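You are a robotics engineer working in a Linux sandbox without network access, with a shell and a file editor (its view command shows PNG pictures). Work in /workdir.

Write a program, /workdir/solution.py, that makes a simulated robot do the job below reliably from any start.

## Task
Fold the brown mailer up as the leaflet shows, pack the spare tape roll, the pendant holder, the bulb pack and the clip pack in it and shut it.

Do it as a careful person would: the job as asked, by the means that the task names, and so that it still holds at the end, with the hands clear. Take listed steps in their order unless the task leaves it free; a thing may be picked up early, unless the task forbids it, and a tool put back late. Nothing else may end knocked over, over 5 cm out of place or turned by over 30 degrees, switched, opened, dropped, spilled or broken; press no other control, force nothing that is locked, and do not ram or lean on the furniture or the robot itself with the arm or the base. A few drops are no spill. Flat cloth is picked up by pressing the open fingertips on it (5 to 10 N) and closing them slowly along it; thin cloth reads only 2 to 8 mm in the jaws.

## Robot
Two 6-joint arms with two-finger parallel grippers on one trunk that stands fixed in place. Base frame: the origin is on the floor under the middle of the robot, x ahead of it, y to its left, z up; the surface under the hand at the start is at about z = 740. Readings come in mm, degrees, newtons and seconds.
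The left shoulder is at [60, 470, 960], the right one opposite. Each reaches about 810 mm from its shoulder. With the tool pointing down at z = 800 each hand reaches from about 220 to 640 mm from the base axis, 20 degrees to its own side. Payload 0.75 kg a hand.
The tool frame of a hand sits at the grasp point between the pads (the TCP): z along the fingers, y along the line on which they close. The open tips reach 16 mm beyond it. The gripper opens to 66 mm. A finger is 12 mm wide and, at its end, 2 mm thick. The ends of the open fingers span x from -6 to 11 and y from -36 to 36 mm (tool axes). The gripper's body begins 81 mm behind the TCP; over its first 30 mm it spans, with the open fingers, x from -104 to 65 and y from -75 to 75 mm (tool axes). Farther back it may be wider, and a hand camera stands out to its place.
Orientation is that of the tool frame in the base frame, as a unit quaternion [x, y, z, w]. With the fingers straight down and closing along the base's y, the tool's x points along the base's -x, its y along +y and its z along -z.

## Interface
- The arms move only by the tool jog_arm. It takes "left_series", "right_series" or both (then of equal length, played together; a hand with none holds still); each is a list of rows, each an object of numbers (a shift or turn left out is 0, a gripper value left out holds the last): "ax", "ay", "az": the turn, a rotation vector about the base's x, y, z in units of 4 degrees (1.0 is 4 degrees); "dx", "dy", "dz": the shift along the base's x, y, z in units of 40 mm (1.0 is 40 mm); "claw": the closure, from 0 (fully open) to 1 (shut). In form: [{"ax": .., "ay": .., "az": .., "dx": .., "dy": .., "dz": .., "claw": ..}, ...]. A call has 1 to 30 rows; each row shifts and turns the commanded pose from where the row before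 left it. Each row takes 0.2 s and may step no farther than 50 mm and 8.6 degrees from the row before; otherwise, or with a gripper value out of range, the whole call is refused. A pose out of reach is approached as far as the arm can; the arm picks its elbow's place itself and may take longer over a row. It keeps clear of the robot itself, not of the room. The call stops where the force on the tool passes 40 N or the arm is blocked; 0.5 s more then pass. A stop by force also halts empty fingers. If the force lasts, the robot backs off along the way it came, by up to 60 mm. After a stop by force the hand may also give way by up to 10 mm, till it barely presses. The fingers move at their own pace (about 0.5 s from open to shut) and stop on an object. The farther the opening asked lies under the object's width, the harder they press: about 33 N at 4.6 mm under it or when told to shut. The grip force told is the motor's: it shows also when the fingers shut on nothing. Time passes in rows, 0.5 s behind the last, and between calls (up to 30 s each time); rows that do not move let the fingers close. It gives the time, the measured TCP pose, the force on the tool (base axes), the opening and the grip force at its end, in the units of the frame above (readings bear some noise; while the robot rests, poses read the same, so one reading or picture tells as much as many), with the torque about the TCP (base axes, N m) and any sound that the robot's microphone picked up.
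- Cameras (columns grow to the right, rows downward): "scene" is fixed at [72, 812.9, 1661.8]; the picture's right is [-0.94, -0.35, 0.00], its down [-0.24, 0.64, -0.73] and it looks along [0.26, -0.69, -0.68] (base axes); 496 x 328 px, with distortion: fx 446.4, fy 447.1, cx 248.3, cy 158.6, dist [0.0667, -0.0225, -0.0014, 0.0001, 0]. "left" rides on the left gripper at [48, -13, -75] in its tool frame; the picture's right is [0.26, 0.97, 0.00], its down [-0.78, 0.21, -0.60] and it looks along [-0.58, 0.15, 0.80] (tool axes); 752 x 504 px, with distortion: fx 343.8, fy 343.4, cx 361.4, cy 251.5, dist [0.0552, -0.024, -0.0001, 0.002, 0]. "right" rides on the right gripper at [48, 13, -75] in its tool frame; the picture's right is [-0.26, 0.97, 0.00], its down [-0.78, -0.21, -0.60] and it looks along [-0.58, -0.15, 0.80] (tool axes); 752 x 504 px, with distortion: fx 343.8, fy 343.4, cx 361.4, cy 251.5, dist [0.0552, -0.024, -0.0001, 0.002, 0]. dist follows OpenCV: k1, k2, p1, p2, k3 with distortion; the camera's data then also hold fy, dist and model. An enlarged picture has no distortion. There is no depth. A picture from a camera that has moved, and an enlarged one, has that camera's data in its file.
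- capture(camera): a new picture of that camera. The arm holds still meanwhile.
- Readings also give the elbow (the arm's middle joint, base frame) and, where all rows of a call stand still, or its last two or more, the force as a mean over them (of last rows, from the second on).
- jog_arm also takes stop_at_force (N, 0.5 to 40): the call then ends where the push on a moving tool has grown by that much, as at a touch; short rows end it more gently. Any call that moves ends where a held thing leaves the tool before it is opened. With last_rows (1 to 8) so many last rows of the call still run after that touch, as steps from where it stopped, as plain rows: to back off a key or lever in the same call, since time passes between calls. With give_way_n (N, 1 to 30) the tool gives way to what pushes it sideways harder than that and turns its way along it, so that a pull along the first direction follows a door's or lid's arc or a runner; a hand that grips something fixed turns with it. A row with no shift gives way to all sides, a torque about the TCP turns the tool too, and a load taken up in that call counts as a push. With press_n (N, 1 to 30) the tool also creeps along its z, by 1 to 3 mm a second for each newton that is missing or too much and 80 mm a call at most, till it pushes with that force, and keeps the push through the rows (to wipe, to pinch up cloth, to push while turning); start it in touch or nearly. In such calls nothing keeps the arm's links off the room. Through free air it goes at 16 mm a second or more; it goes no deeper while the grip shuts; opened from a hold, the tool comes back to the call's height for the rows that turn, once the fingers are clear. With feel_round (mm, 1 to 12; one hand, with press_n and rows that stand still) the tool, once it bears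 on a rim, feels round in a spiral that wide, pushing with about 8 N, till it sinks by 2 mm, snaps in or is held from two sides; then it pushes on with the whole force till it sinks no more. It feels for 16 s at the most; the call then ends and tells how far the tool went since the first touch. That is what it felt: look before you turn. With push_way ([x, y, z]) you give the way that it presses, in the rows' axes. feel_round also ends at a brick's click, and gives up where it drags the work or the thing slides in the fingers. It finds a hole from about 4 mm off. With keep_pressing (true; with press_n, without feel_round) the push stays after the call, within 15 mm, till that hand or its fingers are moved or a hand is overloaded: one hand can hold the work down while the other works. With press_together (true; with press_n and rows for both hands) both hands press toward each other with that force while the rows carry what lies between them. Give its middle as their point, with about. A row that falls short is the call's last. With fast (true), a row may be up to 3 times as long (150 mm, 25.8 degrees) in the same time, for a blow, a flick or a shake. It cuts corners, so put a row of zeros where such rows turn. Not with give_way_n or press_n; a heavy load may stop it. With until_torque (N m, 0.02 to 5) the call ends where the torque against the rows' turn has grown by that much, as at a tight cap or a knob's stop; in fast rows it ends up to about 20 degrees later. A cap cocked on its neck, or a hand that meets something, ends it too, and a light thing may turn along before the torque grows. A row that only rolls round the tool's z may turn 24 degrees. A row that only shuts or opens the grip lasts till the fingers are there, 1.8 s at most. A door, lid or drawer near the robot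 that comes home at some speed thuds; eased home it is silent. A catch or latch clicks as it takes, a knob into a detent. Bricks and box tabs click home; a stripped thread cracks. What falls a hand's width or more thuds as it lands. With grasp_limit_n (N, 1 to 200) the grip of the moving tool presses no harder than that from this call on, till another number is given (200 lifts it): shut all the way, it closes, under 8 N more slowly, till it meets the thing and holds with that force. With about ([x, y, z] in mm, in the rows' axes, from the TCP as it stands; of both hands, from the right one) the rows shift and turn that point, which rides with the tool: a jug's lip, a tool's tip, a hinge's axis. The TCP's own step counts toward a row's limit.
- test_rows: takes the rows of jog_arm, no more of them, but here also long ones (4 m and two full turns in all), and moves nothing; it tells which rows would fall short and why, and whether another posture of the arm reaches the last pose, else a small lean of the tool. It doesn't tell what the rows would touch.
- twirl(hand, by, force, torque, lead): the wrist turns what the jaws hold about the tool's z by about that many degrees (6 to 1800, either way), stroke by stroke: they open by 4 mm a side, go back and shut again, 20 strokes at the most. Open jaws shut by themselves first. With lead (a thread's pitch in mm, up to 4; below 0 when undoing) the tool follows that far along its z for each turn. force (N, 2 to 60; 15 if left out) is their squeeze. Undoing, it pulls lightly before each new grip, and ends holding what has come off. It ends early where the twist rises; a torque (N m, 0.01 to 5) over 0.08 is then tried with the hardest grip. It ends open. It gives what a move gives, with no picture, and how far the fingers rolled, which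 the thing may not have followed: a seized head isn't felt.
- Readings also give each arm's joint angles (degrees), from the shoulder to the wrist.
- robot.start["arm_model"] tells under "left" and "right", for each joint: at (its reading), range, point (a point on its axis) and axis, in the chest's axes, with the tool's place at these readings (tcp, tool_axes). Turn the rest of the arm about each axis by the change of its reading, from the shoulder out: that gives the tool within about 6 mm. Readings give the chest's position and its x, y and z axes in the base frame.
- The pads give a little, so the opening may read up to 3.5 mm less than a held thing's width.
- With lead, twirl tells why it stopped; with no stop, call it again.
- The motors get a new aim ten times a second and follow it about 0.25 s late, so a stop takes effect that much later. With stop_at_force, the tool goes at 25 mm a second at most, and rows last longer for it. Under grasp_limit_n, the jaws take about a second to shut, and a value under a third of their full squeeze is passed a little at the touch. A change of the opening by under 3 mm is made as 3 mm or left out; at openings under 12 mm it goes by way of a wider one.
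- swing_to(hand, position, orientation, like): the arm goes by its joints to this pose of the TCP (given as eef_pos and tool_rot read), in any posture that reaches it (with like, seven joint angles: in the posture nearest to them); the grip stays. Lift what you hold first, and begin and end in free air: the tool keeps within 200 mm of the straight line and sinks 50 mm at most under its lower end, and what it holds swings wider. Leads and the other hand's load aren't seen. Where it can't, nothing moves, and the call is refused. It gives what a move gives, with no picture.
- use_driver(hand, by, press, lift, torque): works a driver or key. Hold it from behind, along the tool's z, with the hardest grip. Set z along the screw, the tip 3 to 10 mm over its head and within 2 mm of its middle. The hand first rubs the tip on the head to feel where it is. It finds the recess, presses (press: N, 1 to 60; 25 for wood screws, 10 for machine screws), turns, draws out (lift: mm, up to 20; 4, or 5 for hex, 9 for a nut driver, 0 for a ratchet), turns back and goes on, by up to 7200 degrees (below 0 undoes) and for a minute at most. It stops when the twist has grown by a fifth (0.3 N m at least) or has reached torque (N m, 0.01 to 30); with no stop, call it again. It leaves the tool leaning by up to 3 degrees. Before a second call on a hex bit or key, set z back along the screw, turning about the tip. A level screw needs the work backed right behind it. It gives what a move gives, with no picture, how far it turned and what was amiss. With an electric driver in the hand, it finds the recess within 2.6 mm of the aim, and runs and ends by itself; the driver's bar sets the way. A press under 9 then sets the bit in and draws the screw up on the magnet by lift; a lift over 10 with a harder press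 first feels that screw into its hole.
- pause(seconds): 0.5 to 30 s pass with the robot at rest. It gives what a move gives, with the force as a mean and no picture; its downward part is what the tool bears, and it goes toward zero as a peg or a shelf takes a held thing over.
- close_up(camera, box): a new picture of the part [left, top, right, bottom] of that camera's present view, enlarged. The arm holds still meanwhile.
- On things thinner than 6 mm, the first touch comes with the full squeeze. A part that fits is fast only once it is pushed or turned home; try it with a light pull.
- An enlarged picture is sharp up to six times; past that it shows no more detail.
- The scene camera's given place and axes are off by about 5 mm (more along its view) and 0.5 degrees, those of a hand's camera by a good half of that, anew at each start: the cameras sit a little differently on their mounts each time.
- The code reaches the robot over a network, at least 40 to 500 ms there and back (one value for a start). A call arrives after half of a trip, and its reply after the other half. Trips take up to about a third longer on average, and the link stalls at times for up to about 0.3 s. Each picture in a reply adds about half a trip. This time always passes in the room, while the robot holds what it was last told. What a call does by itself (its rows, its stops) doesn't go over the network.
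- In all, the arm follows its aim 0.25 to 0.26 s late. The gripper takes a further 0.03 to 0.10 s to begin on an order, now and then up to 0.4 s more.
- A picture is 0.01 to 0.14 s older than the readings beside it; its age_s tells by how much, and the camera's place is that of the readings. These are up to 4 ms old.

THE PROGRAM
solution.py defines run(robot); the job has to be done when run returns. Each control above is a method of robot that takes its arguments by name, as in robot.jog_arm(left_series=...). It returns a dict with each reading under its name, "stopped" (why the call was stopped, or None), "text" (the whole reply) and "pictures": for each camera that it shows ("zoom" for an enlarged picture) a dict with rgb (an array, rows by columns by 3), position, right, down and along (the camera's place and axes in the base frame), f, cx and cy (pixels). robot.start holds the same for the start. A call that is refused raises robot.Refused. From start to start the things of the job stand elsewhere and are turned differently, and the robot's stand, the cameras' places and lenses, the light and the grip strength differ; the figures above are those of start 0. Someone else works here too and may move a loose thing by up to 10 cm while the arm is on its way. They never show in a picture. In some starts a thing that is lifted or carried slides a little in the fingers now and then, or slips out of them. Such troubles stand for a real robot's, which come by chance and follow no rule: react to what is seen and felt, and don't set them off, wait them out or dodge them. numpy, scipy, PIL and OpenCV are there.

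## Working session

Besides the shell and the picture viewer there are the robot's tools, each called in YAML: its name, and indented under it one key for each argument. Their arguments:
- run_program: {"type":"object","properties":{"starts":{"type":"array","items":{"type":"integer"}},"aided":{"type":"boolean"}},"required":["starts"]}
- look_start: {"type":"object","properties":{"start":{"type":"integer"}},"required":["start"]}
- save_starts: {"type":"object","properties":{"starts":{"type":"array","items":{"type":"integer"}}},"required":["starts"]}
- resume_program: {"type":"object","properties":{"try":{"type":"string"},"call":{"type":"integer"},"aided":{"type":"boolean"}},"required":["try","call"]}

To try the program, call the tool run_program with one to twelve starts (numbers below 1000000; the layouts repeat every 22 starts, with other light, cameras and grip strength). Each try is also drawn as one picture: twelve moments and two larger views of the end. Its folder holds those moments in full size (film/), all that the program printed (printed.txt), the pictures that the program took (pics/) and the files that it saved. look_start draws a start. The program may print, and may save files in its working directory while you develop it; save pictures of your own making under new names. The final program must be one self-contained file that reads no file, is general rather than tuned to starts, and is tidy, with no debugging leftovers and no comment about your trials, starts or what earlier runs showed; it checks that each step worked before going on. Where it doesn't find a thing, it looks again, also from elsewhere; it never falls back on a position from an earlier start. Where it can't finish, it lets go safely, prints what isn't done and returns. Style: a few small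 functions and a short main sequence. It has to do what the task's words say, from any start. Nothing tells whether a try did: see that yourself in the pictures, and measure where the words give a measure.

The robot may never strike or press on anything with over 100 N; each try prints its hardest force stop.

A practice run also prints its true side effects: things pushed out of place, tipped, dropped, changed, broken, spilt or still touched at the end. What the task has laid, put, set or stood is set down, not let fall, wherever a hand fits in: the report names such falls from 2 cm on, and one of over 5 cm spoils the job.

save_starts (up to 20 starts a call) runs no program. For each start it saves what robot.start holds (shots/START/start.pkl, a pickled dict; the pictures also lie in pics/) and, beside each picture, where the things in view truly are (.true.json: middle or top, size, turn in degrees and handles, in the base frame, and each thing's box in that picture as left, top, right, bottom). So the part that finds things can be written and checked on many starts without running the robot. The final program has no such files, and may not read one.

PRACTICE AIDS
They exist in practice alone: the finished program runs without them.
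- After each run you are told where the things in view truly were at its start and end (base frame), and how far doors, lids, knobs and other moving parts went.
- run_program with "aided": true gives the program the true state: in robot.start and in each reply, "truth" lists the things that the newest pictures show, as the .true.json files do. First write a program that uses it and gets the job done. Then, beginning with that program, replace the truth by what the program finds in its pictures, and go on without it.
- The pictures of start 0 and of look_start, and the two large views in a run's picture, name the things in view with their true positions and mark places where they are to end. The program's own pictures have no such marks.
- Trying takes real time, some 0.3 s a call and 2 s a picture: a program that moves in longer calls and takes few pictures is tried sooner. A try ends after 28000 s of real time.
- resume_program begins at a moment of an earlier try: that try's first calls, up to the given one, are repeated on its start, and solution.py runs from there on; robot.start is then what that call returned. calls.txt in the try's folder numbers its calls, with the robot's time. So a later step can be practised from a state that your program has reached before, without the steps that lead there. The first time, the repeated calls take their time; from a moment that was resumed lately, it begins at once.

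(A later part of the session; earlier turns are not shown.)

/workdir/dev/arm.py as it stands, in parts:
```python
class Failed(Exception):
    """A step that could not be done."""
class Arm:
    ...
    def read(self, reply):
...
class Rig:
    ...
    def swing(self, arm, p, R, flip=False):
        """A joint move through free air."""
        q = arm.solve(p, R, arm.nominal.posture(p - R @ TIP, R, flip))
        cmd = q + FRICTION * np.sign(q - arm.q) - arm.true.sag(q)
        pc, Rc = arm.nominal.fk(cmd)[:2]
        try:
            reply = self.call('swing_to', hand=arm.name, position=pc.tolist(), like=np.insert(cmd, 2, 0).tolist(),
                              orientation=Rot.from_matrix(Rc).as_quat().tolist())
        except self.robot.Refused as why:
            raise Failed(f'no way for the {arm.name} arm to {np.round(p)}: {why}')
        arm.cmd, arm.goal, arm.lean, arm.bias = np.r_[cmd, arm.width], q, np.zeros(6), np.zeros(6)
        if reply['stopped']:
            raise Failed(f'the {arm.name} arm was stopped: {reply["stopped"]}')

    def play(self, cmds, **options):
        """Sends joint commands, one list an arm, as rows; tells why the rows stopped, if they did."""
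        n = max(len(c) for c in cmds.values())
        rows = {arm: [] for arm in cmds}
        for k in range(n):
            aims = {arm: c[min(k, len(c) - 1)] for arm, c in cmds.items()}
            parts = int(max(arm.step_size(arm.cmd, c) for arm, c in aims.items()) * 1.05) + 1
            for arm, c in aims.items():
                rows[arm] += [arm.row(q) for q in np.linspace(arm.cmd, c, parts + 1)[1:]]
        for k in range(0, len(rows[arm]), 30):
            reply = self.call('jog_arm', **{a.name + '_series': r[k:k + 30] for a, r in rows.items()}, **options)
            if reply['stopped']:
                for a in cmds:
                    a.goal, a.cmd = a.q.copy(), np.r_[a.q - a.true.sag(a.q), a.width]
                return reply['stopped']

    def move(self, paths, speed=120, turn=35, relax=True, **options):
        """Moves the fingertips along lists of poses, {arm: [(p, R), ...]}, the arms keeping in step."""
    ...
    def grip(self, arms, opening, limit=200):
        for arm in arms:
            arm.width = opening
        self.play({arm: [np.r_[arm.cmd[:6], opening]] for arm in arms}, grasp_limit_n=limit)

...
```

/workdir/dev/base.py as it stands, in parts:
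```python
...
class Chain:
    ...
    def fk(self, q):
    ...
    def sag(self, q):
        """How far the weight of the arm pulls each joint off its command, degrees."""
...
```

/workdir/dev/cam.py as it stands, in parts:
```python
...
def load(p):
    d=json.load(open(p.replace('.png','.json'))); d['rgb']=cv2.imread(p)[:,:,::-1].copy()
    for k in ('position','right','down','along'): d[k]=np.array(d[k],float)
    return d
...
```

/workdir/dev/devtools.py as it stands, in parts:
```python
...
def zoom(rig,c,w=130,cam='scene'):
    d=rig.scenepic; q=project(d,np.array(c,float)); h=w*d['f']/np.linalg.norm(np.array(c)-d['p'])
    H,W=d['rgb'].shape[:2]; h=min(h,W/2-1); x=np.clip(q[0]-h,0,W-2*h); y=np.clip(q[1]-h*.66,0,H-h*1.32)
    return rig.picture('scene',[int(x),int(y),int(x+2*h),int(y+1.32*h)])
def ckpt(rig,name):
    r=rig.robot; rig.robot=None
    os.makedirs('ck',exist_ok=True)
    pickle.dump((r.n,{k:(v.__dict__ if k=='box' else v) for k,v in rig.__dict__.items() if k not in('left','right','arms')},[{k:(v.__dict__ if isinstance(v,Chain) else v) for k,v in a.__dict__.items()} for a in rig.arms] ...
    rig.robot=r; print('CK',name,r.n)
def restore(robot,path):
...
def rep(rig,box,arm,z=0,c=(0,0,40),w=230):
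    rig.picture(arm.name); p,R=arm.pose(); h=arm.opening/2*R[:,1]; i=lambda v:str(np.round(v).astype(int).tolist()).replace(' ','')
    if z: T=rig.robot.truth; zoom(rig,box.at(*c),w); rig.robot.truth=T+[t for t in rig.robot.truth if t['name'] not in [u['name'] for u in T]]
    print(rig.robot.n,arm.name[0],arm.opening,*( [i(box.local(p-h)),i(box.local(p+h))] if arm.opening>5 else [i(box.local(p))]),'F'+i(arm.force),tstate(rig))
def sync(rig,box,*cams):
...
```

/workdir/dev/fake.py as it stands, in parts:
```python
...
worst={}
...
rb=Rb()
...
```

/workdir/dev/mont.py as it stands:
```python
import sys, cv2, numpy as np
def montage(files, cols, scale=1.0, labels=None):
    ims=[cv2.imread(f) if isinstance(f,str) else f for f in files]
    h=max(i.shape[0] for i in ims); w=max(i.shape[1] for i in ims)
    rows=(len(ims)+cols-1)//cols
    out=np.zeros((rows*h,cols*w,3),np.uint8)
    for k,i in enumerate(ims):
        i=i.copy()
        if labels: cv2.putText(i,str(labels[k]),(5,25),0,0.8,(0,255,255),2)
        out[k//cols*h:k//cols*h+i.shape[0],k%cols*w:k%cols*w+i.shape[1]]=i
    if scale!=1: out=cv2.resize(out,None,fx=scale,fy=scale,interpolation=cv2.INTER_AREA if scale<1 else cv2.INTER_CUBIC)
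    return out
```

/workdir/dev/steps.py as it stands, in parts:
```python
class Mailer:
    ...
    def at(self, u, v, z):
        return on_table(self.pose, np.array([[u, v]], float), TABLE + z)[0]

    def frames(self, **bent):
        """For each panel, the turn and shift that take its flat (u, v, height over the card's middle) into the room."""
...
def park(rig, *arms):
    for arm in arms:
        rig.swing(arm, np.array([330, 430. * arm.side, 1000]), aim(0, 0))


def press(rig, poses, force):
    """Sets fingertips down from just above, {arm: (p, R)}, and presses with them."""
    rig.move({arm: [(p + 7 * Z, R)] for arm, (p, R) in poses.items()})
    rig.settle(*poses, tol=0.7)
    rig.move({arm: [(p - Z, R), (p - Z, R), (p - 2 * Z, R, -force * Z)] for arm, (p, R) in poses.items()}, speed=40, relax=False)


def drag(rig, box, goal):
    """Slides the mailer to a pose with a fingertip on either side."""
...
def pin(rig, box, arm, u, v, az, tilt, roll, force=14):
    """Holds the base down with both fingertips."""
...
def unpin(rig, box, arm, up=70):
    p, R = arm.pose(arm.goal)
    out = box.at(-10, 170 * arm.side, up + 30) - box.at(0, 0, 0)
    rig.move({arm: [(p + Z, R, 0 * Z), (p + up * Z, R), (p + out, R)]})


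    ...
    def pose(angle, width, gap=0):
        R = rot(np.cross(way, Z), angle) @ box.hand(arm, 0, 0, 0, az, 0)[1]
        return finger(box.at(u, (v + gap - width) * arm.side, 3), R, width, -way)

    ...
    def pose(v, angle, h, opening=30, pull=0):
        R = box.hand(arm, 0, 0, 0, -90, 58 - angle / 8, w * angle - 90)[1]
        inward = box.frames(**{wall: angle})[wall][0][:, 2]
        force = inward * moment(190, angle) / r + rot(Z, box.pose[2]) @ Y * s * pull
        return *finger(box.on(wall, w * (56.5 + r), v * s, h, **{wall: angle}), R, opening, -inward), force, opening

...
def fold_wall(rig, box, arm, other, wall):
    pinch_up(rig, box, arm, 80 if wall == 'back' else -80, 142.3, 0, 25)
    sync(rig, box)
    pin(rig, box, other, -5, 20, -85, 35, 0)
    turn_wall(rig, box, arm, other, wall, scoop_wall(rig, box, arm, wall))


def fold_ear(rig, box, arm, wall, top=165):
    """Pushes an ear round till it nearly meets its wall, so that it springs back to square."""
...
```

```bash
cd /workdir && cat dev/cal.py dev/steps.py dev/devtools.py dev/exp10.py dev/exp3.py dev/mk.sh dev/m.py dev/fake.py
```

```text
def flat_outline(step=3):
    """Points on the rim of the flat blank and its slots, with their outward normals."""
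    polys = [np.array(p[3], np.float32) for p in PANELS.values()]
    slots = [np.float32([(a * 18, b * 85), (a * 41.5, b * 85), (a * 41.5, b * 89.5), (a * 18, b * 89.5)])
             for a in (1, -1) for b in (1, -1)]
    out = []
    for k, poly in enumerate(polys + slots):
        solid = k < len(polys)
        sign = np.sign(cv2.contourArea(poly, True)) * (1 if solid else -1)
        for a, b in zip(poly, np.roll(poly, -1, 0)):
            length = np.linalg.norm(b - a)
            if length < 4:
                continue
            normal = sign * np.array([b[1] - a[1], a[0] - b[0]]) / length
            n = int(length / step)
            for p in a + (b - a) * ((np.arange(n) + .5) / n)[:, None]:
                if not solid or all(cv2.pointPolygonTest(q, tuple(map(float, p + normal)), False) < 0 for q in polys):
                    out.append(np.r_[p, normal])
    return np.array(out)


OUTLINE = flat_outline()


def on_table(pose, uv, z=TABLE + 3):
    c, s = np.cos(np.radians(pose[2])), np.sin(np.radians(pose[2]))
    return np.c_[pose[0] + c * uv[:, 0] - s * uv[:, 1], pose[1] + s * uv[:, 0] + c * uv[:, 1], np.full(len(uv), z)]


def card_mask(rgb):
    r, g, b = rgb.astype(np.float32).transpose(2, 0, 1)
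    return ((r - b) / (r + b + 20) > 0.12) & (r > 45) & (r > g)


def shifted(pic, x):
    return pic['p'] + x[:3], rotv(x[3:] / 300) @ pic['R']


def match_outline(pic, pose, radii):
    """Moves the camera till the flat blank's outline lies on the picture's edges; gives the matches."""
    rgb = pic['rgb']
    dark = cv2.morphologyEx((rgb.max(2) < 48).astype(np.uint8), cv2.MORPH_OPEN, np.ones((9, 9)))
    dark = cv2.dilate(dark, np.ones((5, 5))).astype(np.float32)
    red, card = gaussian_filter(rgb[..., 0].astype(np.float32), 0.7), gaussian_filter(card_mask(rgb) * 1.0, 0.7)
    uv, out = OUTLINE[:, :2], OUTLINE[:, 2:]
    W, Wn, Wt = (on_table(pose, uv + d) for d in (0, out * 0.5, out[:, ::-1] * [.5, -.5]))
    x = np.zeros(6)
    for radius in radii:
        cam = shifted(pic, x)
        q = project(pic, W, cam)
        n = (project(pic, Wt, cam) - q)[:, ::-1] * [1, -1]
        n *= (np.sign(((project(pic, Wn, cam) - q) * n).sum(1)) / (np.linalg.norm(n, axis=1) + 1e-9))[:, None]
        ok = (q > 3).all(1) & (q < np.array(rgb.shape[1::-1]) - 4).all(1)
        ok &= (W - cam[0]) @ cam[1][:, 2] > 0.55 * np.linalg.norm(W - cam[0], axis=1)
        s = np.arange(-radius - 1, radius + 1.01, 0.5)
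        S = q[:, None] + s[None, :, None] * n[:, None]
        sample = lambda im: map_coordinates(im, [S[..., 1], S[..., 0]], order=1, mode='nearest')
        profile, s = sample(card if radius > 5 else red), s[2:-2]
        drop = np.where(sample(dark)[:, 2:-2] > 0, 0, profile[:, :-4] - profile[:, 4:])
        i, k = np.arange(len(q)), np.clip(np.argmax(drop * (1 - 0.3 * np.abs(s) / radius), 1), 1, len(s) - 2)
        a, b, c = drop[i, k - 1], drop[i, k], drop[i, k + 1]
        seen = q + (s[k] + 0.25 * np.clip((a - c) / np.minimum(a - 2 * b + c, -1e-6), -1, 1))[:, None] * n
        ok &= b > (0.4 if radius > 5 else 15)
        if ok.sum() < 40:
            return None
        miss = lambda y: ((project(pic, W[ok], shifted(pic, y)) - seen[ok]) * n[ok]).sum(1)
        x = least_squares(lambda y: np.r_[miss(y), y * 0.02], x, loss='cauchy', f_scale=max(0.7, radius / 6)).x
    good = np.abs(miss(x)) < 1.2
    if good.mean() < 0.8 or good.sum() < 100:
        return None
    J = np.column_stack([(miss(x + d * 0.1) - miss(x))[good] / 0.1 for d in np.eye(6)])
    return dict(x=x, cam=shifted(pic, x), cov=np.linalg.inv(J.T @ J / 0.8 + 1e-4 * np.eye(6)))


def fit_arm(arm, views):
    """Joint offsets, link lengths and camera mount that explain where the hand's camera was found."""
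    spread = np.r_[1.5, 1.5, 1.5, 3, 2, 3, 6, 6, 3, 2, 2, 3, 3, 3, 1.6, 1.6, 1.6]
    weights = [np.linalg.inv(np.linalg.cholesky(m['cov'] + np.diag([.25] * 3 + [.4] * 3))) for _, m in views]

    def miss(x):
        chain, out = Chain(arm.model, arm.chest, x[:11]), [x / spread]
        for (pic, match), w in zip(views, weights):
            p, R = hand_camera(chain, x[11:], pic)
            out.append(w @ np.r_[match['cam'][0] - p, logr(match['cam'][1] @ R.T) * 300])
        return np.concatenate(out)

    fit = least_squares(miss, np.zeros(17), loss='soft_l1', f_scale=2)
    arm.true, arm.mount = Chain(arm.model, arm.chest, fit.x[:11]), fit.x[11:]
    return np.sqrt(np.mean(fit.fun[17:] ** 2)), fit.x


def calibrate(rig, arm, pose):
    """Looks at the flat blank from several postures to learn where this hand truly is."""
    views, s = [], arm.side
    for az, tilt, roll, u, v, back in ((-40, 0, 0, 0, 40, 190), (-90, 35, -70, 0, 60, 170), (-95, 40, -150, 0, 50, 150),
                                       (-20, 35, -120, 20, 30, 170), (-10, 20, 0, -30, 60, 130), (-50, 30, 80, 20, 20, 170),
                                       (-10, 45, 130, 10, 60, 150), (-110, 25, 100, 0, 50, 150), (-90, 20, 0, 0, 90, 120)):
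        R = aim(az * s, tilt, roll * s)
        sight = R @ unit([-0.25, 0, 1])
        p = on_table(pose, np.array([[u, v * s]]))[0] + sight / sight[2] * back
        try:
            rig.swing(arm, p, R)
        except Failed as why:
            print(why)
            continue
        pic = rig.picture(arm.name)
        match = match_outline(pic, pose, (50, 40, 30, 20, 12, 8, 5, 3, 3) if len(views) < 3 else (20, 12, 8, 5, 3, 3))
        if match:
            views.append((pic, match))
            rms, x = fit_arm(arm, views)
    print(arm.name, len(views), round(rms, 2), np.round(x, 1))
    return views


class Mailer:
    """Where the mailer lies and how far its creases are bent; v, az and roll are given as for the left arm."""

    def __init__(self, pose):
        self.pose, self.angles = np.array(pose, float), dict.fromkeys(PANELS, 0.0)

    def at(self, u, v, z):
        return on_table(self.pose, np.array([[u, v]], float), TABLE + z)[0]

    def frames(self, **bent):
        """For each panel, the turn and shift that take its flat (u, v, height over the card's middle) into the room."""
        out = {'base': (rot(Z, self.pose[2]), self.at(0, 0, 1.5))}
        for name, (parent, hinge, way, _) in PANELS.items():
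            if parent:
                (R, t), a = out[parent], np.r_[hinge, 0]
                turn = rot(np.cross(np.r_[way, 0], Z), bent.get(name, self.angles[name]))
                out[name] = R @ turn, t + R @ (a - turn @ a)
        return out

    def on(self, panel, u, v, h, **bent):
        R, t = self.frames(**bent)[panel]
        return R @ [u, v, h] + t

    def local(self, p):
        return rot(Z, -self.pose[2]) @ (p - self.at(0, 0, 0))

    def hand(self, arm, u, v, z, az, tilt, roll=0):
        return self.at(u, v * arm.side, z), aim(az * arm.side + self.pose[2], tilt, roll * arm.side)


def moment(length, angle):
    """About how hard a crease of that length resists at that angle, N mm."""
    return 0.017 * length * min(angle, 0.425 * angle + 7.5)


def finger(p, R, opening, way):
    """The hand's pose that puts at p the fingertip that lies towards way."""
    return p - R[:, 1] * np.sign(R[:, 1] @ way) * opening / 2, R


def touching(p, R):
    """The pose in which the lowest corner of the fingertips is at p's height."""
    return p + Z * (5.4 * abs(R[2, 0]) + 1.5 * abs(R[2, 1])), R


def lift(rig, *arms, to=130):
    """Takes the hands straight up."""
    poses = {arm: arm.pose(arm.goal) for arm in arms}
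    rig.move({arm: [(p + Z, R, 0 * Z), (np.r_[p[:2], TABLE + to], R)] for arm, (p, R) in poses.items()})


def park(rig, *arms):
    for arm in arms:
        rig.swing(arm, np.array([330, 430. * arm.side, 1000]), aim(0, 0))


def press(rig, poses, force):
    """Sets fingertips down from just above, {arm: (p, R)}, and presses with them."""
    rig.move({arm: [(p + 7 * Z, R)] for arm, (p, R) in poses.items()})
    rig.settle(*poses, tol=0.7)
    rig.move({arm: [(p - Z, R), (p - Z, R), (p - 2 * Z, R, -force * Z)] for arm, (p, R) in poses.items()}, speed=40, relax=False)


def drag(rig, box, goal):
    """Slides the mailer to a pose with a fingertip on either side."""
    spot = lambda m, arm: touching(*m.hand(arm, 0, 125, 3, -90, 25, -90))
    rig.grip(rig.arms, 0)
    for arm in rig.arms:
        p, R = spot(box, arm)
        rig.swing(arm, p + 90 * Z, R)
    press(rig, {arm: spot(box, arm) for arm in rig.arms}, 4)
    way = [Mailer(box.pose + (goal - box.pose) * t) for t in np.linspace(0, 1, 7)[1:]]
    rig.move({arm: [(spot(m, arm)[0] - 2 * Z, spot(m, arm)[1]) for m in way] for arm in rig.arms}, speed=50, relax=False)
    box.pose = np.array(goal, float)
    lift(rig, *rig.arms, to=90)


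def pin(rig, box, arm, u, v, az, tilt, roll, force=14):
    """Holds the base down with both fingertips."""
    p, R = touching(*box.hand(arm, u, v, 3, az, tilt, roll))
    rig.grip([arm], 56)
    rig.swing(arm, p + 110 * Z + box.at(0, 50 * arm.side, 0) - box.at(0, 0, 0), R)
    rig.move({arm: [(p + 70 * Z, R)]})
    press(rig, {arm: (p, R)}, force)


def unpin(rig, box, arm, up=70):
    p, R = arm.pose(arm.goal)
    out = box.at(-10, 170 * arm.side, up + 30) - box.at(0, 0, 0)
    rig.move({arm: [(p + Z, R, 0 * Z), (p + up * Z, R), (p + out, R)]})


def pinch_up(rig, box, arm, u, v, az, turn):
    """Lifts a side flap: one fingertip holds the card down, the other bears on the cut edge, and the hand turns."""
    way = rot(Z, box.pose[2]) @ Y * arm.side

    def pose(angle, width, gap=0):
        R = rot(np.cross(way, Z), angle) @ box.hand(arm, 0, 0, 0, az, 0)[1]
        return finger(box.at(u, (v + gap - width) * arm.side, 3), R, width, -way)

    rig.grip([arm], 66)
    p, R = pose(-2.4, 66, 2.5)
    rig.swing(arm, p + 90 * Z, R)
    press(rig, {arm: (p, R)}, 14)
    rig.grip([arm], 60, 7)
    rig.grip([arm], 0, 6)
    held = arm.opening, (arm.pose()[0] - pose(0, arm.opening)[0]) @ way
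    arm.pusher = -Y * np.sign(R[:, 1] @ way) * arm.opening / 2
    rig.move({arm: [(p - 2 * Z, R) for p, R in (pose(a, *held) for a in np.linspace(0, turn, 9)[1:])]}, relax=False)
    rep(rig, box, arm)
    p, R = pose(turn, *held)
    arm.pusher, arm.width = np.zeros(3), min(arm.opening + 4, 66)
    rig.move({arm: [(p + 6 * Z, R, 0 * Z), (p - 12 * R[:, 2] + 20 * Z, pose(turn * .8, 0)[1]), (p + 80 * Z, pose(0, 0)[1])]},
             grasp_limit_n=200)


def scoop_wall(rig, box, arm, wall, r=37):
    """Slides a finger in under a lifted ear, raises the wall with it and grips the ear."""
    s, w = arm.side, 1 if wall == 'back' else -1

    def pose(v, angle, h, opening=30, pull=0):
        R = box.hand(arm, 0, 0, 0, -90, 58 - angle / 8, w * angle - 90)[1]
        inward = box.frames(**{wall: angle})[wall][0][:, 2]
        force = inward * moment(190, angle) / r + rot(Z, box.pose[2]) @ Y * s * pull
        return *finger(box.on(wall, w * (56.5 + r), v * s, h, **{wall: angle}), R, opening, -inward), force, opening

    rig.grip([arm], 30)
    p, R, *_ = pose(151, 0, 2)
    rig.swing(arm, p + 70 * Z, R, flip=(w > 0) == (s > 0))
    for height in (3, 0):
        rig.move({arm: [(p + height * Z, R)]})
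        rig.settle(arm, tol=.7)
    rig.move({arm: [pose(130, 0, 2), pose(100, 0, 3), pose(80, 3, 1)] + [pose(80, a, 0) for a in np.linspace(8, 65, 7)]},
             speed=40, relax=False)
    rep(rig, box, arm)
    rig.move({arm: [pose(84, 65, -1.5, 13), pose(100, 65, -1.5, 13, 1), pose(100, 65, -1.5, 0)]}, relax=False)
    rep(rig, box, arm)
    return pose(100, 65, 0)[1]


def turn_wall(rig, box, arm, other, wall, R, top=165, r=37):
    """Turns a wall far past upright by its gripped ear, so that it springs back to stand."""
    s, w = arm.side, 1 if wall == 'back' else -1
    ear = wall[0] + 'ear' + 'RL'[s > 0]
    back = box.frames(**{wall: 65})[wall][0].T @ -R[:, 2]
    first = np.degrees(np.arctan2(back[2], abs(back[1])))
    hold = box.frames(**{wall: 65, ear: first})[ear][0].T @ R

    def pose(angle, load=1):
        turn, shift = box.frames(**{wall: angle, ear: np.interp(angle, [65, 100, 165], [first, -2, -42])})[ear]
        return turn @ [w * (56.5 + r), 98 * s, 0] + shift, turn @ hold, -Z * np.interp(angle, [100, 150], [2, 8 * load])

    rig.move({arm: [pose(72)]}, relax=False)
    unpin(rig, box, other, 20)
    for a0, a1 in ((80, 135), (140, top)):
        rig.move({arm: [pose(a) for a in np.linspace(a0, a1, 6)]}, speed=60, relax=False)
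        rep(rig, box, arm, a1 > 150)
    rig.move({arm: [pose(a, .5) for a in np.linspace(top - 10, 82, 8)]}, speed=60, relax=False)
    rep(rig, box, arm)
    p, R, _ = pose(82)
    rig.move({arm: [(p, R, 0 * Z, 20), (p, R), (p - 60 * R[:, 2], R), (p - 60 * R[:, 2] + 50 * Z, R)]})
    box.angles[wall], box.angles[ear] = 78, -8


def fold_wall(rig, box, arm, other, wall):
    pinch_up(rig, box, arm, 80 if wall == 'back' else -80, 142.3, 0, 25)
    sync(rig, box)
    pin(rig, box, other, -5, 20, -85, 35, 0)
    turn_wall(rig, box, arm, other, wall, scoop_wall(rig, box, arm, wall))


def fold_ear(rig, box, arm, wall, top=165):
    """Pushes an ear round till it nearly meets its wall, so that it springs back to square."""
    s, w = arm.side, 1 if wall == 'back' else -1
    ear = wall[0] + 'ear' + 'RL'[s > 0]

    def pose(angle, reach=40, load=1):
        turn, shift = box.frames(**{ear: angle})[ear]
        R = box.hand(arm, 0, 0, 0, -90 + w * np.interp(angle, [60, 160], [0, 20]), 50, -90)[1]
        return turn @ [w * 77, (90 + reach) * s, -6] + shift, R, turn[:, 2] * moment(53, max(angle, 0)) / 40 * load

    rig.grip([arm], 0)
    p, R, _ = pose(-25, 75)
    rig.swing(arm, p + 70 * Z, R)
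    rig.move({arm: [(p, R), pose(-25)] + [pose(a) for a in np.linspace(0, top, 12)]}, speed=70, relax=False)
    rep(rig, box, arm)
    rig.move({arm: [pose(a, load=k) for a, k in ((140, .6), (115, .3), (90, 0), (65, 0))] + [pose(40, 75, 0)]})
    lift(rig, arm, to=100)
    box.angles[ear] = 85


# ---------------------------------------------------------------- development only
import os, traceback, io, sys
np.set_printoptions(precision=1, suppress=True, linewidth=160)
_L = {'back wall':(56.5,0),'front wall':(-56.5,0),'left outer wall':(0,93.3),'right outer wall':(0,-93.3)}
_N = {'back wall':'back','front wall':'front','lid':'lid','tuck flap':'tuck'}
for _s in ('left','right'):
    for _a,_b in (('outer wall','outer'),('wall top','top'),('inner wall','inner'),('back ear','bear'),('front ear','fear'),('lid wing','wing')):
        _N[f'{_s} {_a}']=_b+_s[0].upper()
class Dev:
    def __init__(s, robot):
        s.r=robot; s.start=robot.start; s.Refused=robot.Refused; s.n=0; s.truth=robot.start.get('truth',[]); s.log=[]
    def __getattr__(s,k):
        def f(**a):
            out=getattr(s.r,k)(**a); s.n+=1
            if 'truth' in out: s.truth=out['truth']
            s.log.append((s.n,k,a,{x:y for x,y in out.items() if x!='pictures'}))
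            if out.get('stopped'): print('  !stopped',s.n,out['stopped'])
            for ln in out['text'].split('\n'):
                if any(w in ln.lower() for w in ('sound','click','short','thud','heard')): print('  !',s.n,ln[:200])
            return out
        return f
def tpose(T):
    A=[];B=[]
    for t in T:
        n=t['name'][13:]
        if 'pivot' in t and n in _L: A.append(_L[n]);B.append(t['pivot'][:2])
        if t['name']=='brown mailer': A.append((0,0));B.append(t['centre'][:2]);y0=t['yaw']+90;c0=t['centre'][:2]
    A=np.array(A,float);B=np.array(B)
    return least_squares(lambda x:np.r_[(on_table(x,A)[:,:2]-B).ravel(),x[2]-y0],[*c0,y0]).x
def tstate(rig):
    T=rig.robot.truth; m=[t for t in T if t['name']=='brown mailer']
    s=f"M{[int(v) for v in m[0]['centre']]} y{m[0]['yaw']+90:.0f} t{m[0]['tilt']} " if m else ''
    return s+' '.join(f"{_N[t['name'][13:]]}={t['now']:.0f}" for t in sorted(T,key=lambda t:_N.get(t['name'][13:],'')) if 'now' in t and abs(t['now'])>=2.5)
def zoom(rig,c,w=130,cam='scene'):
    d=rig.scenepic; q=project(d,np.array(c,float)); h=w*d['f']/np.linalg.norm(np.array(c)-d['p'])
    H,W=d['rgb'].shape[:2]; h=min(h,W/2-1); x=np.clip(q[0]-h,0,W-2*h); y=np.clip(q[1]-h*.66,0,H-h*1.32)
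    return rig.picture('scene',[int(x),int(y),int(x+2*h),int(y+1.32*h)])
def ckpt(rig,name):
    r=rig.robot; rig.robot=None
    os.makedirs('ck',exist_ok=True)
    pickle.dump((r.n,{k:(v.__dict__ if k=='box' else v) for k,v in rig.__dict__.items() if k not in('left','right','arms')},[{k:(v.__dict__ if isinstance(v,Chain) else v) for k,v in a.__dict__.items()} for a in rig.arms]),open(f'ck_{name}.pkl','wb'))
    rig.robot=r; print('CK',name,r.n)
def restore(robot,path):
    n,d,arms=pickle.load(open(path,'rb')); rig=Rig.__new__(Rig); rig.__dict__.update(d); rig.robot=robot; robot.n=n; rig.arms=[]
    for s in arms:
        a=Arm.__new__(Arm); a.push=np.zeros(3); a.pusher=np.zeros(3); a.__dict__.update(s)
        for k in('nominal','true'): c=Chain.__new__(Chain); c.__dict__.update(s[k]); setattr(a,k,c)
        if len(a.cmd)==6: a.width=66*(1-a.claw); a.cmd=np.r_[a.cmd,a.width]
        rig.arms.append(a)
    if 'box' in d: rig.box=Mailer(d['box']['pose']); rig.box.__dict__.update(d['box'])
    rig.left,rig.right=rig.arms; return rig
def run(robot):
    dev=Dev(robot)
    try: main(dev)
    except Exception: print(traceback.format_exc()[-900:])
    pickle.dump(dev.log,open('log.pkl','wb'))
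def rep(rig,box,arm,z=0,c=(0,0,40),w=230):
    rig.picture(arm.name); p,R=arm.pose(); h=arm.opening/2*R[:,1]; i=lambda v:str(np.round(v).astype(int).tolist()).replace(' ','')
    if z: T=rig.robot.truth; zoom(rig,box.at(*c),w); rig.robot.truth=T+[t for t in rig.robot.truth if t['name'] not in [u['name'] for u in T]]
    print(rig.robot.n,arm.name[0],arm.opening,*( [i(box.local(p-h)),i(box.local(p+h))] if arm.opening>5 else [i(box.local(p))]),'F'+i(arm.force),tstate(rig))
def sync(rig,box,*cams):
    T={}
    for cam in ('scene','left','right'):
        rig.picture(cam); T.update({t['name']:t for t in rig.robot.truth})
    rig.robot.truth=list(T.values()); box.pose=tpose(rig.robot.truth)
    for t in T.values():
        if 'now' in t: box.angles[_N[t['name'][13:]]]=t['now']
    print(rig.robot.n,'sync',box.pose,tstate(rig).split(' t',1)[1])
def main(robot):
    rig=restore(robot,'/workdir/runs/024_start13/ck_drag.pkl'); box=rig.box
    L,R=rig.arms
    fold_wall(rig,box,L,R,'back'); park(rig,L); sync(rig,box); ckpt(rig,'back')
    drag(rig,box,np.array([380,0,0])); sync(rig,box); park(rig,R)
    fold_wall(rig,box,L,R,'front'); park(rig,L); sync(rig,box); ckpt(rig,'front')
    for a,b in((L,R),(R,L)):
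        pin(rig,box,b,-5,10,-90,30,180)
        fold_ear(rig,box,a,'back'); fold_ear(rig,box,a,'front'); unpin(rig,box,b); park(rig,a); sync(rig,box); ckpt(rig,'ears'+a.name)
    zoom(rig,box.at(0,0,40),230)
def park(rig,arm): rig.swing(arm,np.array([330,430.*arm.side,1000]),aim(0,0))
def main(robot):
    rig=Rig(robot); pose=tpose(robot.truth); rig.pose=pose; print(pose)
    for a in rig.arms: park(rig,a)
    pic=rig.picture('scene'); m=match_outline(pic,pose,(8,6,4,3,3)); print(m['x']); rig.scene=m['x']; rig.scenepic=rig.place(pic,'scene')
    for a in rig.arms:
        calibrate(rig,a,pose); park(rig,a)
    ckpt(rig,'cal')
    L,R=rig.arms
    P=lambda u,v,z: on_table(pose,np.array([[u,v]],float),TABLE+z)[0]
    for a in rig.arms:
        rig.grip(a,0); Rr=aim(-90*a.side,30,0)
        rig.swing(a,P(0,80*a.side,100),Rr)
        for t in (P(0,80*a.side,40),P(20,80*a.side,42),P(20,60*a.side,20),P(20,60*a.side,12)):
            rig.move({a:[(t,Rr)]}); e=a.pose()[0]-t; rig.settle(a); print(e,a.pose()[0]-t,robot.n)
        for z in (8,4,0,-4,-8,-4,0,4,8):
            rig.move({a:[(P(20,60*a.side,z),Rr)]},relax=False); print(z,a.pose()[0]-P(20,60*a.side,0),a.force)
        rig.move({a:[(P(0,120*a.side,120),Rr)]})
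cd /workdir; cat dev/base.py dev/arm.py dev/model.py dev/cal.py dev/steps.py $(for f in "$@"; do echo dev/$f.py; done) dev/devtools.py > solution.py; python3 -c "
import runpy; runpy.run_path('solution.py')"
import sys,glob,cv2; sys.path.insert(0,'/workdir/dev')
from mont import montage
run=glob.glob(f'/workdir/runs/{sys.argv[1]}_*')[0]; cols=int(sys.argv[2]); sc=float(sys.argv[3])
fs=sorted(glob.glob(run+'/pics/*.png')); sel=sys.argv[4:]
if sel==['z']: fs=[f for f in fs if 'zoom' in f]
elif sel: fs=[f for f in fs if str(int(f.split('/')[-1].split('_')[0])) in sel]
cv2.imwrite('/workdir/v/a.png',montage(fs,cols,sc,[f.split('/')[-1][:-4] for f in fs]))
"""dry run of solution.py: perfect arms, no pictures; reports table/platform/hand clearances"""
import sys, runpy, numpy as np, pickle, traceback
from scipy.spatial import cKDTree
src=open('/workdir/solution.py').read(); G={'__name__':'sol'}; exec(compile(src,'solution.py','exec'),G)
def hull(op):
    P=[]
    for d in np.arange(10,96,10):
        w=6+22*min(d,70)/70; t=min(1.5+20.5*d/50,25)
        P+=[(x+2.9*(d<30),s*(op/2+t),d) for x in(-w,w) for s in(-1,1)]
    P+=[(x,y,d) for x in(-22,22) for y in np.linspace(-75,75,7) for d in(95,122)]
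    P+=[(x,y,d) for x in(45,65) for y in(-30,0,30) for d in(85,105)]
    P+=[(x,y,d) for x in(-104,-70,-40) for y in(-22,22) for d in(125,165)]
    P+=[(x,y,d) for x in(-30,30) for y in(-30,30) for d in(150,185,216,245)]
    P=np.array(P,float); P[:,2]=16-P[:,2]; return P
def pts(a,q):
    p,R=a.true.fk(q[:6])[:2]; return p+hull(q[6] if len(q)>6 else a.width)@R.T
worst={}
def check(rig,qs):
    P={a:pts(a,qs.get(a,a.q)) for a in rig.arms}
    fr=[f for f in traceback.extract_stack() if f.filename=='solution.py'][:2]; key='/'.join(f'{f.name}:{f.lineno}' for f in fr)
    out={'hands':cKDTree(P[rig.left]).query(P[rig.right])[0].min()-25}
    for a in qs:
        out['table'+a.name[0]]=P[a][:,2].min()-742; out['platform'+a.name[0]]=np.maximum(188-P[a][:,0],-1e9).__neg__().clip(None,1e9).__array__()[P[a][:,2]<843].min() if (P[a][:,2]<843).any() else 99
    for k,v in out.items():
        if v<0: worst[(key,k)]=min(worst.get((key,k),0),round(v))
Rig=G['Rig']
def play(rig,cmds,**o):
    n=max(len(c) for c in cmds.values()); rig.robot.n+=1; rig.robot.rows+=n
    for k in range(n):
        check(rig,{a:c[min(k,len(c)-1)] for a,c in cmds.items()})
    for a,c in cmds.items(): a.cmd=c[-1]; a.q=a.goal.copy(); a.opening=62. if o.get('grasp_limit_n',200)<20 else a.width
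def swing(rig,arm,p,R,flip=False):
    q=arm.solve(p,R,arm.nominal.posture(p-R@G['TIP'],R,flip)); rig.robot.n+=1
    if '-q' in sys.argv: print('swing',arm.name,np.round(q))
    arm.q=arm.goal=q; arm.cmd=np.r_[q,arm.width]; check(rig,{arm:q})
def commands(a,path,relax):
    a.goal=path[-1][:6]; a.push=path[-1][6:9]; a.width=path[-1][9]; return [np.r_[p[:6],p[9]] for p in path]
G['Arm'].commands=commands
Rig.play=play; Rig.swing=swing; Rig.picture=lambda *a,**k:None
for k in('rep','sync','zoom','ckpt','shot'): G[k]=lambda *a,**k:None
G['tstate']=lambda *a:''; G['tangle']=lambda *a:0
class Rb:
    n=0;rows=0;start=pickle.load(open('/workdir/shots/13/start.pkl','rb')); truth=[]
    class Refused(Exception): pass
rb=Rb()
try: G['main'](rb)
except Exception: print([f'{f.name}:{f.lineno}' for f in traceback.extract_tb(sys.exc_info()[2])][1:],traceback.format_exc().splitlines()[-1])
print('dry ok, rows',rb.rows,worst)
```

View /workdir/start0/pics/000_scene.png

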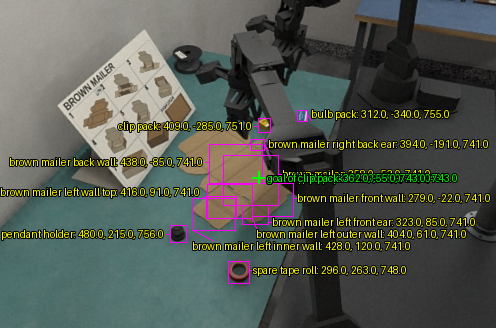

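```bash
cd /workdir
python3 - <<'EOF'
import re
s=open('dev/arm.py').read()
s=s.replace('''        """Sends joint commands, one list an arm, as rows; tells why the rows stopped, if they did."""''','''        """Sends joint commands, one list an arm, as rows."""''')
s=s.replace('''            if reply['stopped']:
                for a in cmds:
                    a.goal, a.cmd = a.q.copy(), np.r_[a.q - a.true.sag(a.q), a.width]
                return reply['stopped']
''','''            if reply['stopped'] or 'out of reach' in reply['text']:
                for a in cmds:
                    a.goal, a.cmd, a.push = a.q.copy(), np.r_[a.q - a.true.sag(a.q), a.width], np.zeros(3)
                raise Failed(f'a move was stopped: {reply["stopped"] or "out of reach"}')
''')
open('dev/arm.py','w').write(s)
s=open('dev/steps.py').read()
old=s[s.index("    rig.grip([arm], 66)\n    p, R = pose(-2.4"):s.index("    rep(rig, box, arm)\n    p, R = pose(turn")]
new='''    rig.grip([arm], 66)
    p, R = pose(-2.6, 66, 2.5)
    holder = -Y * np.sign(R[:, 1] @ way)
    rig.swing(arm, p + 90 * Z, R)
    arm.pusher = holder * 18
    press(rig, {arm: (p, R)}, 14)
    rig.grip([arm], 60, 7)
    rig.grip([arm], 0, 6)
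    rep(rig, box, arm)
    held = arm.opening, (arm.pose()[0] - pose(0, arm.opening)[0]) @ way
    arm.pusher = holder * arm.opening / 2
    rig.move({arm: [(p - 2 * Z, R) for p, R in (pose(a, *held) for a in np.r_[-2, -1, np.linspace(0, turn, 8)])]}, relax=False)
'''
s=s.replace(old,new)
s=s.replace("def fold_ear(rig, box, arm, wall, top=165):","def fold_ear(rig, box, arm, wall, top=135):")
s=s.replace("((140, .6), (115, .3), (90, 0), (65, 0))] + [pose(40, 75, 0)]","((115, .6), (95, .3), (70, 0), (45, 0))] + [pose(30, 75, 0)]").replace("box.angles[ear] = 85","box.angles[ear] = 68")
open('dev/steps.py','w').write(s)
s=open('dev/fake.py').read()
s=s.replace("    for k,v in out.items():\n        if v<0","""    box=getattr(rig,'box',None)
    if box is not None:
        F=box.frames()
        for a in qs:
            p,R=a.true.fk(qs[a][:6])[:2]; op=qs[a][6]/2 if len(qs[a])>6 else a.width/2
            for n,S in SAMP.items():
                T=((S@F[n][0].T+F[n][1])-p)@R; T[:,2]=16-T[:,2]; T[:,1]=abs(T[:,1])
                for part,lo,hi in (('rail',(-22,-1e3,95),(22,75,122)),('cam',(20,-1e3,82),(65,30,108)),('dummy',(-104,-1e3,125),(-20,22,165)),('body',(-30,-1e3,122),(30,30,245)),('finger',(-24,op,50),(24,op+24,95))):
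                    d=np.maximum(np.array(lo)-T,T-np.array(hi)).max(1).min()-4
                    if d<0: out[a.name[0]+part+'-'+n]=d
    for k,v in out.items():
        if v<0""")
s=s.replace("worst={}","""worst={}
import cv2
def samp(poly):
    poly=np.float32(poly); lo,hi=poly.min(0),poly.max(0)
    P=[(u,v,0) for u in np.linspace(lo[0],hi[0],int((hi[0]-lo[0])/8)+2) for v in np.linspace(lo[1],hi[1],int((hi[1]-lo[1])/8)+2) if cv2.pointPolygonTest(poly,(float(u),float(v)),True)>-.1]
    return np.array(P+[(*q,0) for q in poly])
SAMP={n:samp(p[3]) for n,p in G['PANELS'].items()}""")
s=s.replace("print('dry ok, rows',rb.rows,worst)","print('dry ok, rows',rb.rows); by={}\nfor (k,w),v in worst.items(): by.setdefault(k,[]).append(f'{w}{v}')\nfor k,v in by.items(): print(' ',k,*v)")
open('dev/fake.py','w').write(s)
EOF
cat > dev/exp11.py <<'EOF'
def main(robot):
    rig=restore(robot,'/workdir/runs/035_start13/ck_back.pkl'); box=rig.box
    L,R=rig.arms
    park(rig,L); sync(rig,box)
    drag(rig,box,np.array([380,0,0])); sync(rig,box); park(rig,R)
    fold_wall(rig,box,L,R,'front'); park(rig,L); sync(rig,box); ckpt(rig,'front')
    for a,b in((L,R),(R,L)):
        pin(rig,box,b,-5,10,-90,30,180)
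        fold_ear(rig,box,a,'back'); fold_ear(rig,box,a,'front'); unpin(rig,box,b); park(rig,a); sync(rig,box); ckpt(rig,'ears'+a.name)
    zoom(rig,box.at(0,0,40),230)
EOF
sh dev/mk.sh exp11; python3 dev/fake.py
```

```text
dry ok, rows 318
  main:646/fold_ear:633 tablel-35 lcam-innerL-2 tabler-35 rcam-innerR-2
```

```bash
cd /workdir && sed -i "s/    park(rig,L); sync(rig,box)$/    box.angles['back']=72; park(rig,L); sync(rig,box)/" dev/exp11.py && sh dev/mk.sh exp11; python3 dev/fake.py
```

```text
dry ok, rows 318
  main:642/drag:518 lfinger-bearL-2
  main:643/fold_wall:617 lcam-bearL-5
  main:646/fold_ear:633 ldummy-wingL-9 rdummy-wingR-9
```

resume_program:
  try: "035_start13"
  call: 105
  aided: true

```text
start 13: the program ran to its end; ended at 224 s after 52 calls; force stops 1, the hardest at 46 N; side effects: spares left front ear is still touched; picture: runs/037_start13/film.png
truly, at the start (base frame, mm): brown mailer middle [342.0, -2.0, 741.0], turned -79.0 degrees; spare tape roll middle [335.0, 346.0, 748.0], turned 62.0 degrees; brown mailer inside top [346.0, -1.0, 743.0], turned -79.0 degrees; pendant holder middle [542.0, 233.0, 756.0], turned -69.0 degrees; bulb pack middle [413.0, -310.0, 755.0], turned -80.0 degrees; clip pack middle [509.0, -315.0, 751.0], turned -84.0 degrees; brown mailer right outer wall middle [366.0, -122.0, 741.0], turned to -0.0 degrees (shut 90.0, open 0.0); brown mailer right front ear middle [282.0, -131.0, 741.0], turned to -0.0 degrees (shut 90.0, open 0.0); brown mailer right wall top middle [372.0, -154.0, 741.0], turned to 0.0 degrees (shut 90.0, open 0.0); brown mailer right inner wall middle [378.0, -185.0, 741.0], turned to 0.0 degrees (shut 90.0, open 0.0); brown mailer right back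 ear middle [447.0, -98.0, 741.0], turned to 0.0 degrees (shut 90.0, open 0.0); brown mailer front wall middle [259.0, -18.0, 741.0], turned to 0.0 degrees (shut 90.0, open 0.0); brown mailer back wall middle [427.0, 14.0, 741.0], turned to -0.0 degrees (shut 90.0, open 0.0); brown mailer right lid wing middle [529.0, -71.0, 741.0], turned to 0.0 degrees (shut 90.0, open 0.0); brown mailer left front ear middle [238.0, 95.0, 741.0], turned to -0.0 degrees (shut 90.0, open 0.0); brown mailer left outer wall middle [319.0, 118.0, 741.0], turned to -0.0 degrees (shut 90.0, open 0.0)
truly, at the end (base frame, mm): brown mailer middle [379.0, -4.0, 741.0], turned -87.0 degrees; spare tape roll middle [335.0, 346.0, 748.0], turned 62.0 degrees; brown mailer inside top [383.0, -4.0, 743.0], turned -87.0 degrees; pendant holder middle [542.0, 233.0, 756.0], turned -69.0 degrees; bulb pack middle [413.0, -310.0, 755.0], turned -80.0 degrees; clip pack middle [509.0, -315.0, 751.0], turned -84.0 degrees; brown mailer left front ear middle [289.0, 106.0, 742.0], turned to -0.0 degrees (shut 90.0, open 0.0); brown mailer back wall middle [445.0, 0.0, 769.0], turned to 70.7 degrees (shut 90.0, open 0.0); brown mailer front wall middle [294.0, -8.0, 742.0], turned to 0.1 degrees (shut 90.0, open 0.0); brown mailer left wall top middle [371.0, 151.0, 742.0], turned to 1.0 degrees (shut 90.0, open 0.0); brown mailer left outer wall middle [373.0, 119.0, 742.0], turned to 0.0 degrees (shut 90.0, open 0.0); brown mailer left inner wall middle [369.0, 183.0, 742.0], turned to 0.4 degrees (shut 90.0, open 0.0); brown mailer right outer wall middle [386.0, -126.0, 742.0], turned to 0.0 degrees (shut 90.0, open 0.0); brown mailer right back ear middle [454.0, -115.0, 767.0], turned to -6.6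 degrees (shut 90.0, open 0.0); brown mailer right front ear middle [301.0, -123.0, 742.0], turned to 0.7 degrees (shut 90.0, open 0.0); brown mailer lid middle [473.0, 1.0, 848.0], turned to 0.3 degrees (shut 90.0, open 0.0)
truly, parts that move: brown mailer right outer wall turns from 90 (shut) to 0 (open) degrees: -0 at the start, -0 to 0.3 on the way, 0 at the end; brown mailer right front ear turns from 90 (shut) to 0 (open) degrees: -0 at the start, -0 to 0.8 on the way, 0.7 at the end; brown mailer right wall top turns from 90 (shut) to 0 (open) degrees: 0 at the start, 0 to 0.1 on the way, 0.1 at the end; brown mailer right inner wall turns from 90 (shut) to 0 (open) degrees: 0 at the start, 0 to 0 on the way, 0 at the end; brown mailer right back ear turns from 90 (shut) to 0 (open) degrees: 0 at the start, -19.5 to 0 on the way, -6.6 at the end; brown mailer front wall turns from 90 (shut) to 0 (open) degrees: 0 at the start, -0.2 to 1 on the way, 0.1 at the end; brown mailer back wall turns from 90 (shut) to 0 (open) degrees: -0 at the start, -0 to 145.5 on the way, 70.7 at the end; brown mailer right lid wing turns from 90 (shut) to 0 (open) degrees: 0 at the start, 0 to 0 on the way, 0 at the end
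109 sync [361.8   6.1   7.8] 0 back=72 bearR=-7
123 sync [375.7   1.    1.6] 0 bearL=-6 bearR=-7
135 l 43.9 [-79,98,3] [-78,142,2] F[-4,8,31] M[376, 1, 742] y2 t0 back=71 bearL=-6
137 l 8.2 [-83,111,3] [-83,118,6] F[1,4,8] M[371, 7, 742] y1 t0 back=71 bearL=-6
141 sync [371.2   5.9   1.2] 0 back=71 bearL=-6
  !stopped 157 stopped in row 6 (left hand): the force on the tool passed its limit at 46 N (the readings are from after the stop); the commanded pose is now the measured one
 File "solution.py", line 581, in scoop_wall
    rig.move({arm: [pose(130, 0, 2), pose(100, 0, 3), pose(80, 3, 1)] + [pose(80, a, 0) for a in np.linspace(8, 65, 7)]},
    ~~~~~~~~^^^^^^^^^^^^^^^^^^^^^^^^^^^^^^^^^^^^^^^^^^^^^^^^^^^^^^^^^^^^^^^^^^^^^^^^^^^^^^^^^^^^^^^^^^^^^^^^^^^^^^^^^^^^^
             speed=40, relax=False)
             ^^^^^^^^^^^^^^^^^^^^^^
  File "solution.py", line 245, in move
    return self.play({arm: arm.commands(q, relax) for arm, q in lines.items()}, **options)
           ~~~~~~~~~^^^^^^^^^^^^^^^^^^^^^^^^^^^^^^^^^^^^^^^^^^^^^^^^^^^^^^^^^^^^^^^^^^^^^^
  File "solution.py", line 236, in play
    raise Failed(f'a move was stopped: {reply["stopped"] or "out of reach"}')
<run_path>.Failed: a move was stopped: stopped in row 6 (left hand): the force on the tool passed its limit at 46 N (the readings are from after the stop); the commanded pose is now the measured one
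```

```bash
cd /workdir && cat > dev/lg.py <<'EOF'
import sys,glob,pickle,numpy as np
run=glob.glob(f'/workdir/runs/{sys.argv[1]}_*')[0]; a,b=int(sys.argv[2]),int(sys.argv[3]); h=sys.argv[4] if len(sys.argv)>4 else 'left'
for n,k,arg,o in pickle.load(open(run+'/log.pkl','rb')):
    if a<=n<=b and h+'_opening' in o:
        r=arg.get(h+'_series',[])
        print(n,k[:3],len(r),arg.get('grasp_limit_n',''),'t%.1f'%o['time_s'],o[h+'_eef_pos'],'op',o[h+'_opening'],'g',o[h+'_grasp_force'],'F',o[h+'_force'],'T',o[h+'_wrist_torque'])
EOF
python3 dev/lg.py 037 124 137; echo; python3 dev/lg.py 036 49 62; python3 dev/m.py 037 2 0.8 $(ls runs/037*/pics | grep left.png | sed -n 3,4p | cut -c1-3 | sed 's/^0*//'); ls runs/037*/pics | grep png | tr '\n' ' '
```

```text
124 swi 0  t176.0 [383.7, 134.2, 844.6] op 0.0 g 19.9 F [2.9, -2.0, 0.5] T [0.06, 0.12, -0.07]
125 jog 1 200 t177.2 [383.9, 134.2, 844.6] op 65.9 g 0.0 F [3.1, -2.9, 0.3] T [0.11, 0.12, -0.07]
126 swi 0  t178.7 [296.4, 114.1, 848.4] op 65.9 g 0.1 F [-0.3, 0.2, -4.7] T [-0.16, -0.08, 0.01]
127 jog 6  t180.5 [296.4, 113.9, 767.5] op 65.9 g 0.1 F [-0.1, -0.4, -0.2] T [-0.03, 0.0, 0.0]
128 jog 3  t181.7 [296.2, 115.9, 764.6] op 65.9 g 0.0 F [-1.8, 2.0, -1.6] T [-0.19, -0.08, 0.03]
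129 jog 3  t183.0 [296.4, 114.1, 766.4] op 65.9 g 0.0 F [1.1, -1.4, -0.1] T [0.17, 0.11, 0.04]
130 jog 3  t184.2 [295.6, 116.0, 764.6] op 65.9 g 0.1 F [-1.1, 1.6, 0.0] T [-0.04, -0.04, -0.03]
131 jog 3  t185.5 [296.3, 114.4, 766.2] op 65.9 g 0.0 F [1.1, -2.0, -1.3] T [0.17, 0.07, -0.04]
132 jog 3  t186.7 [297.3, 112.8, 760.9] op 65.2 g 0.1 F [2.1, -7.1, 25.0] T [0.84, 0.35, 0.2]
133 jog 1 7 t188.3 [296.9, 115.9, 760.5] op 58.3 g 0.1 F [-1.8, 0.7, 19.7] T [0.34, 0.03, 0.11]
134 jog 1 6 t193.9 [297.0, 122.5, 759.8] op 43.9 g 3.9 F [-3.5, 7.6, 31.2] T [0.84, 0.31, 0.06]
136 jog 10  t196.9 [294.6, 110.4, 761.4] op 8.2 g 0.0 F [0.9, 4.4, 7.7] T [-0.22, -0.06, -0.05]

49 jog 1 200 t69.2 [363.5, 133.9, 843.7] op 65.9 g 0.1 F [3.3, -2.6, -1.1] T [0.08, 0.11, -0.07]
50 swi 0  t70.6 [432.7, 118.7, 850.7] op 65.9 g 0.1 F [-5.9, 6.7, 0.6] T [-0.12, -0.09, 0.07]
51 jog 6  t72.6 [431.7, 119.0, 768.9] op 65.9 g 0.1 F [-4.2, 3.7, -0.5] T [-0.04, 0.0, -0.01]
52 jog 3  t73.8 [432.8, 118.8, 765.7] op 65.9 g 0.0 F [4.0, -4.1, -1.6] T [0.12, 0.1, -0.01]
53 jog 3  t75.0 [431.8, 118.5, 765.0] op 65.9 g 0.0 F [1.8, -2.2, -1.3] T [-0.03, 0.04, 0.01]
54 jog 3  t76.3 [430.3, 120.0, 763.6] op 65.9 g 0.1 F [1.2, -1.7, -1.1] T [0.03, 0.04, -0.02]
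55 jog 3  t77.5 [432.7, 118.5, 766.3] op 65.9 g 0.0 F [4.2, -3.7, -0.2] T [0.11, 0.12, -0.05]
56 jog 3  t78.8 [432.4, 118.7, 757.8] op 65.9 g 0.1 F [0.2, -0.4, 18.5] T [-0.19, 0.19, 0.06]
57 jog 1 7 t84.4 [432.3, 118.8, 757.8] op 64.8 g 4.4 F [1.5, -1.9, 20.1] T [0.14, 0.28, 0.08]
58 jog 1 6 t90.0 [432.3, 118.9, 757.8] op 64.4 g 4.0 F [1.2, -0.3, 18.8] T [0.12, 0.25, 0.11]
59 jog 8  t92.6 [430.3, 102.6, 766.5] op 34.0 g 0.0 F [0.5, 1.3, 8.9] T [-0.19, -0.1, 0.02]
61 jog 9 200 t95.2 [432.0, 114.6, 850.7] op 37.6 g 0.1 F [5.2, -6.1, 0.0] T [0.15, 0.13, -0.02]
133_scene.png 135_scene.png 136_left.png 137_right.png 151_scene.png 152_left.png 153_right.png 167_left.png 169_left.png 171_scene.png 172_left.png 173_right.png 
```

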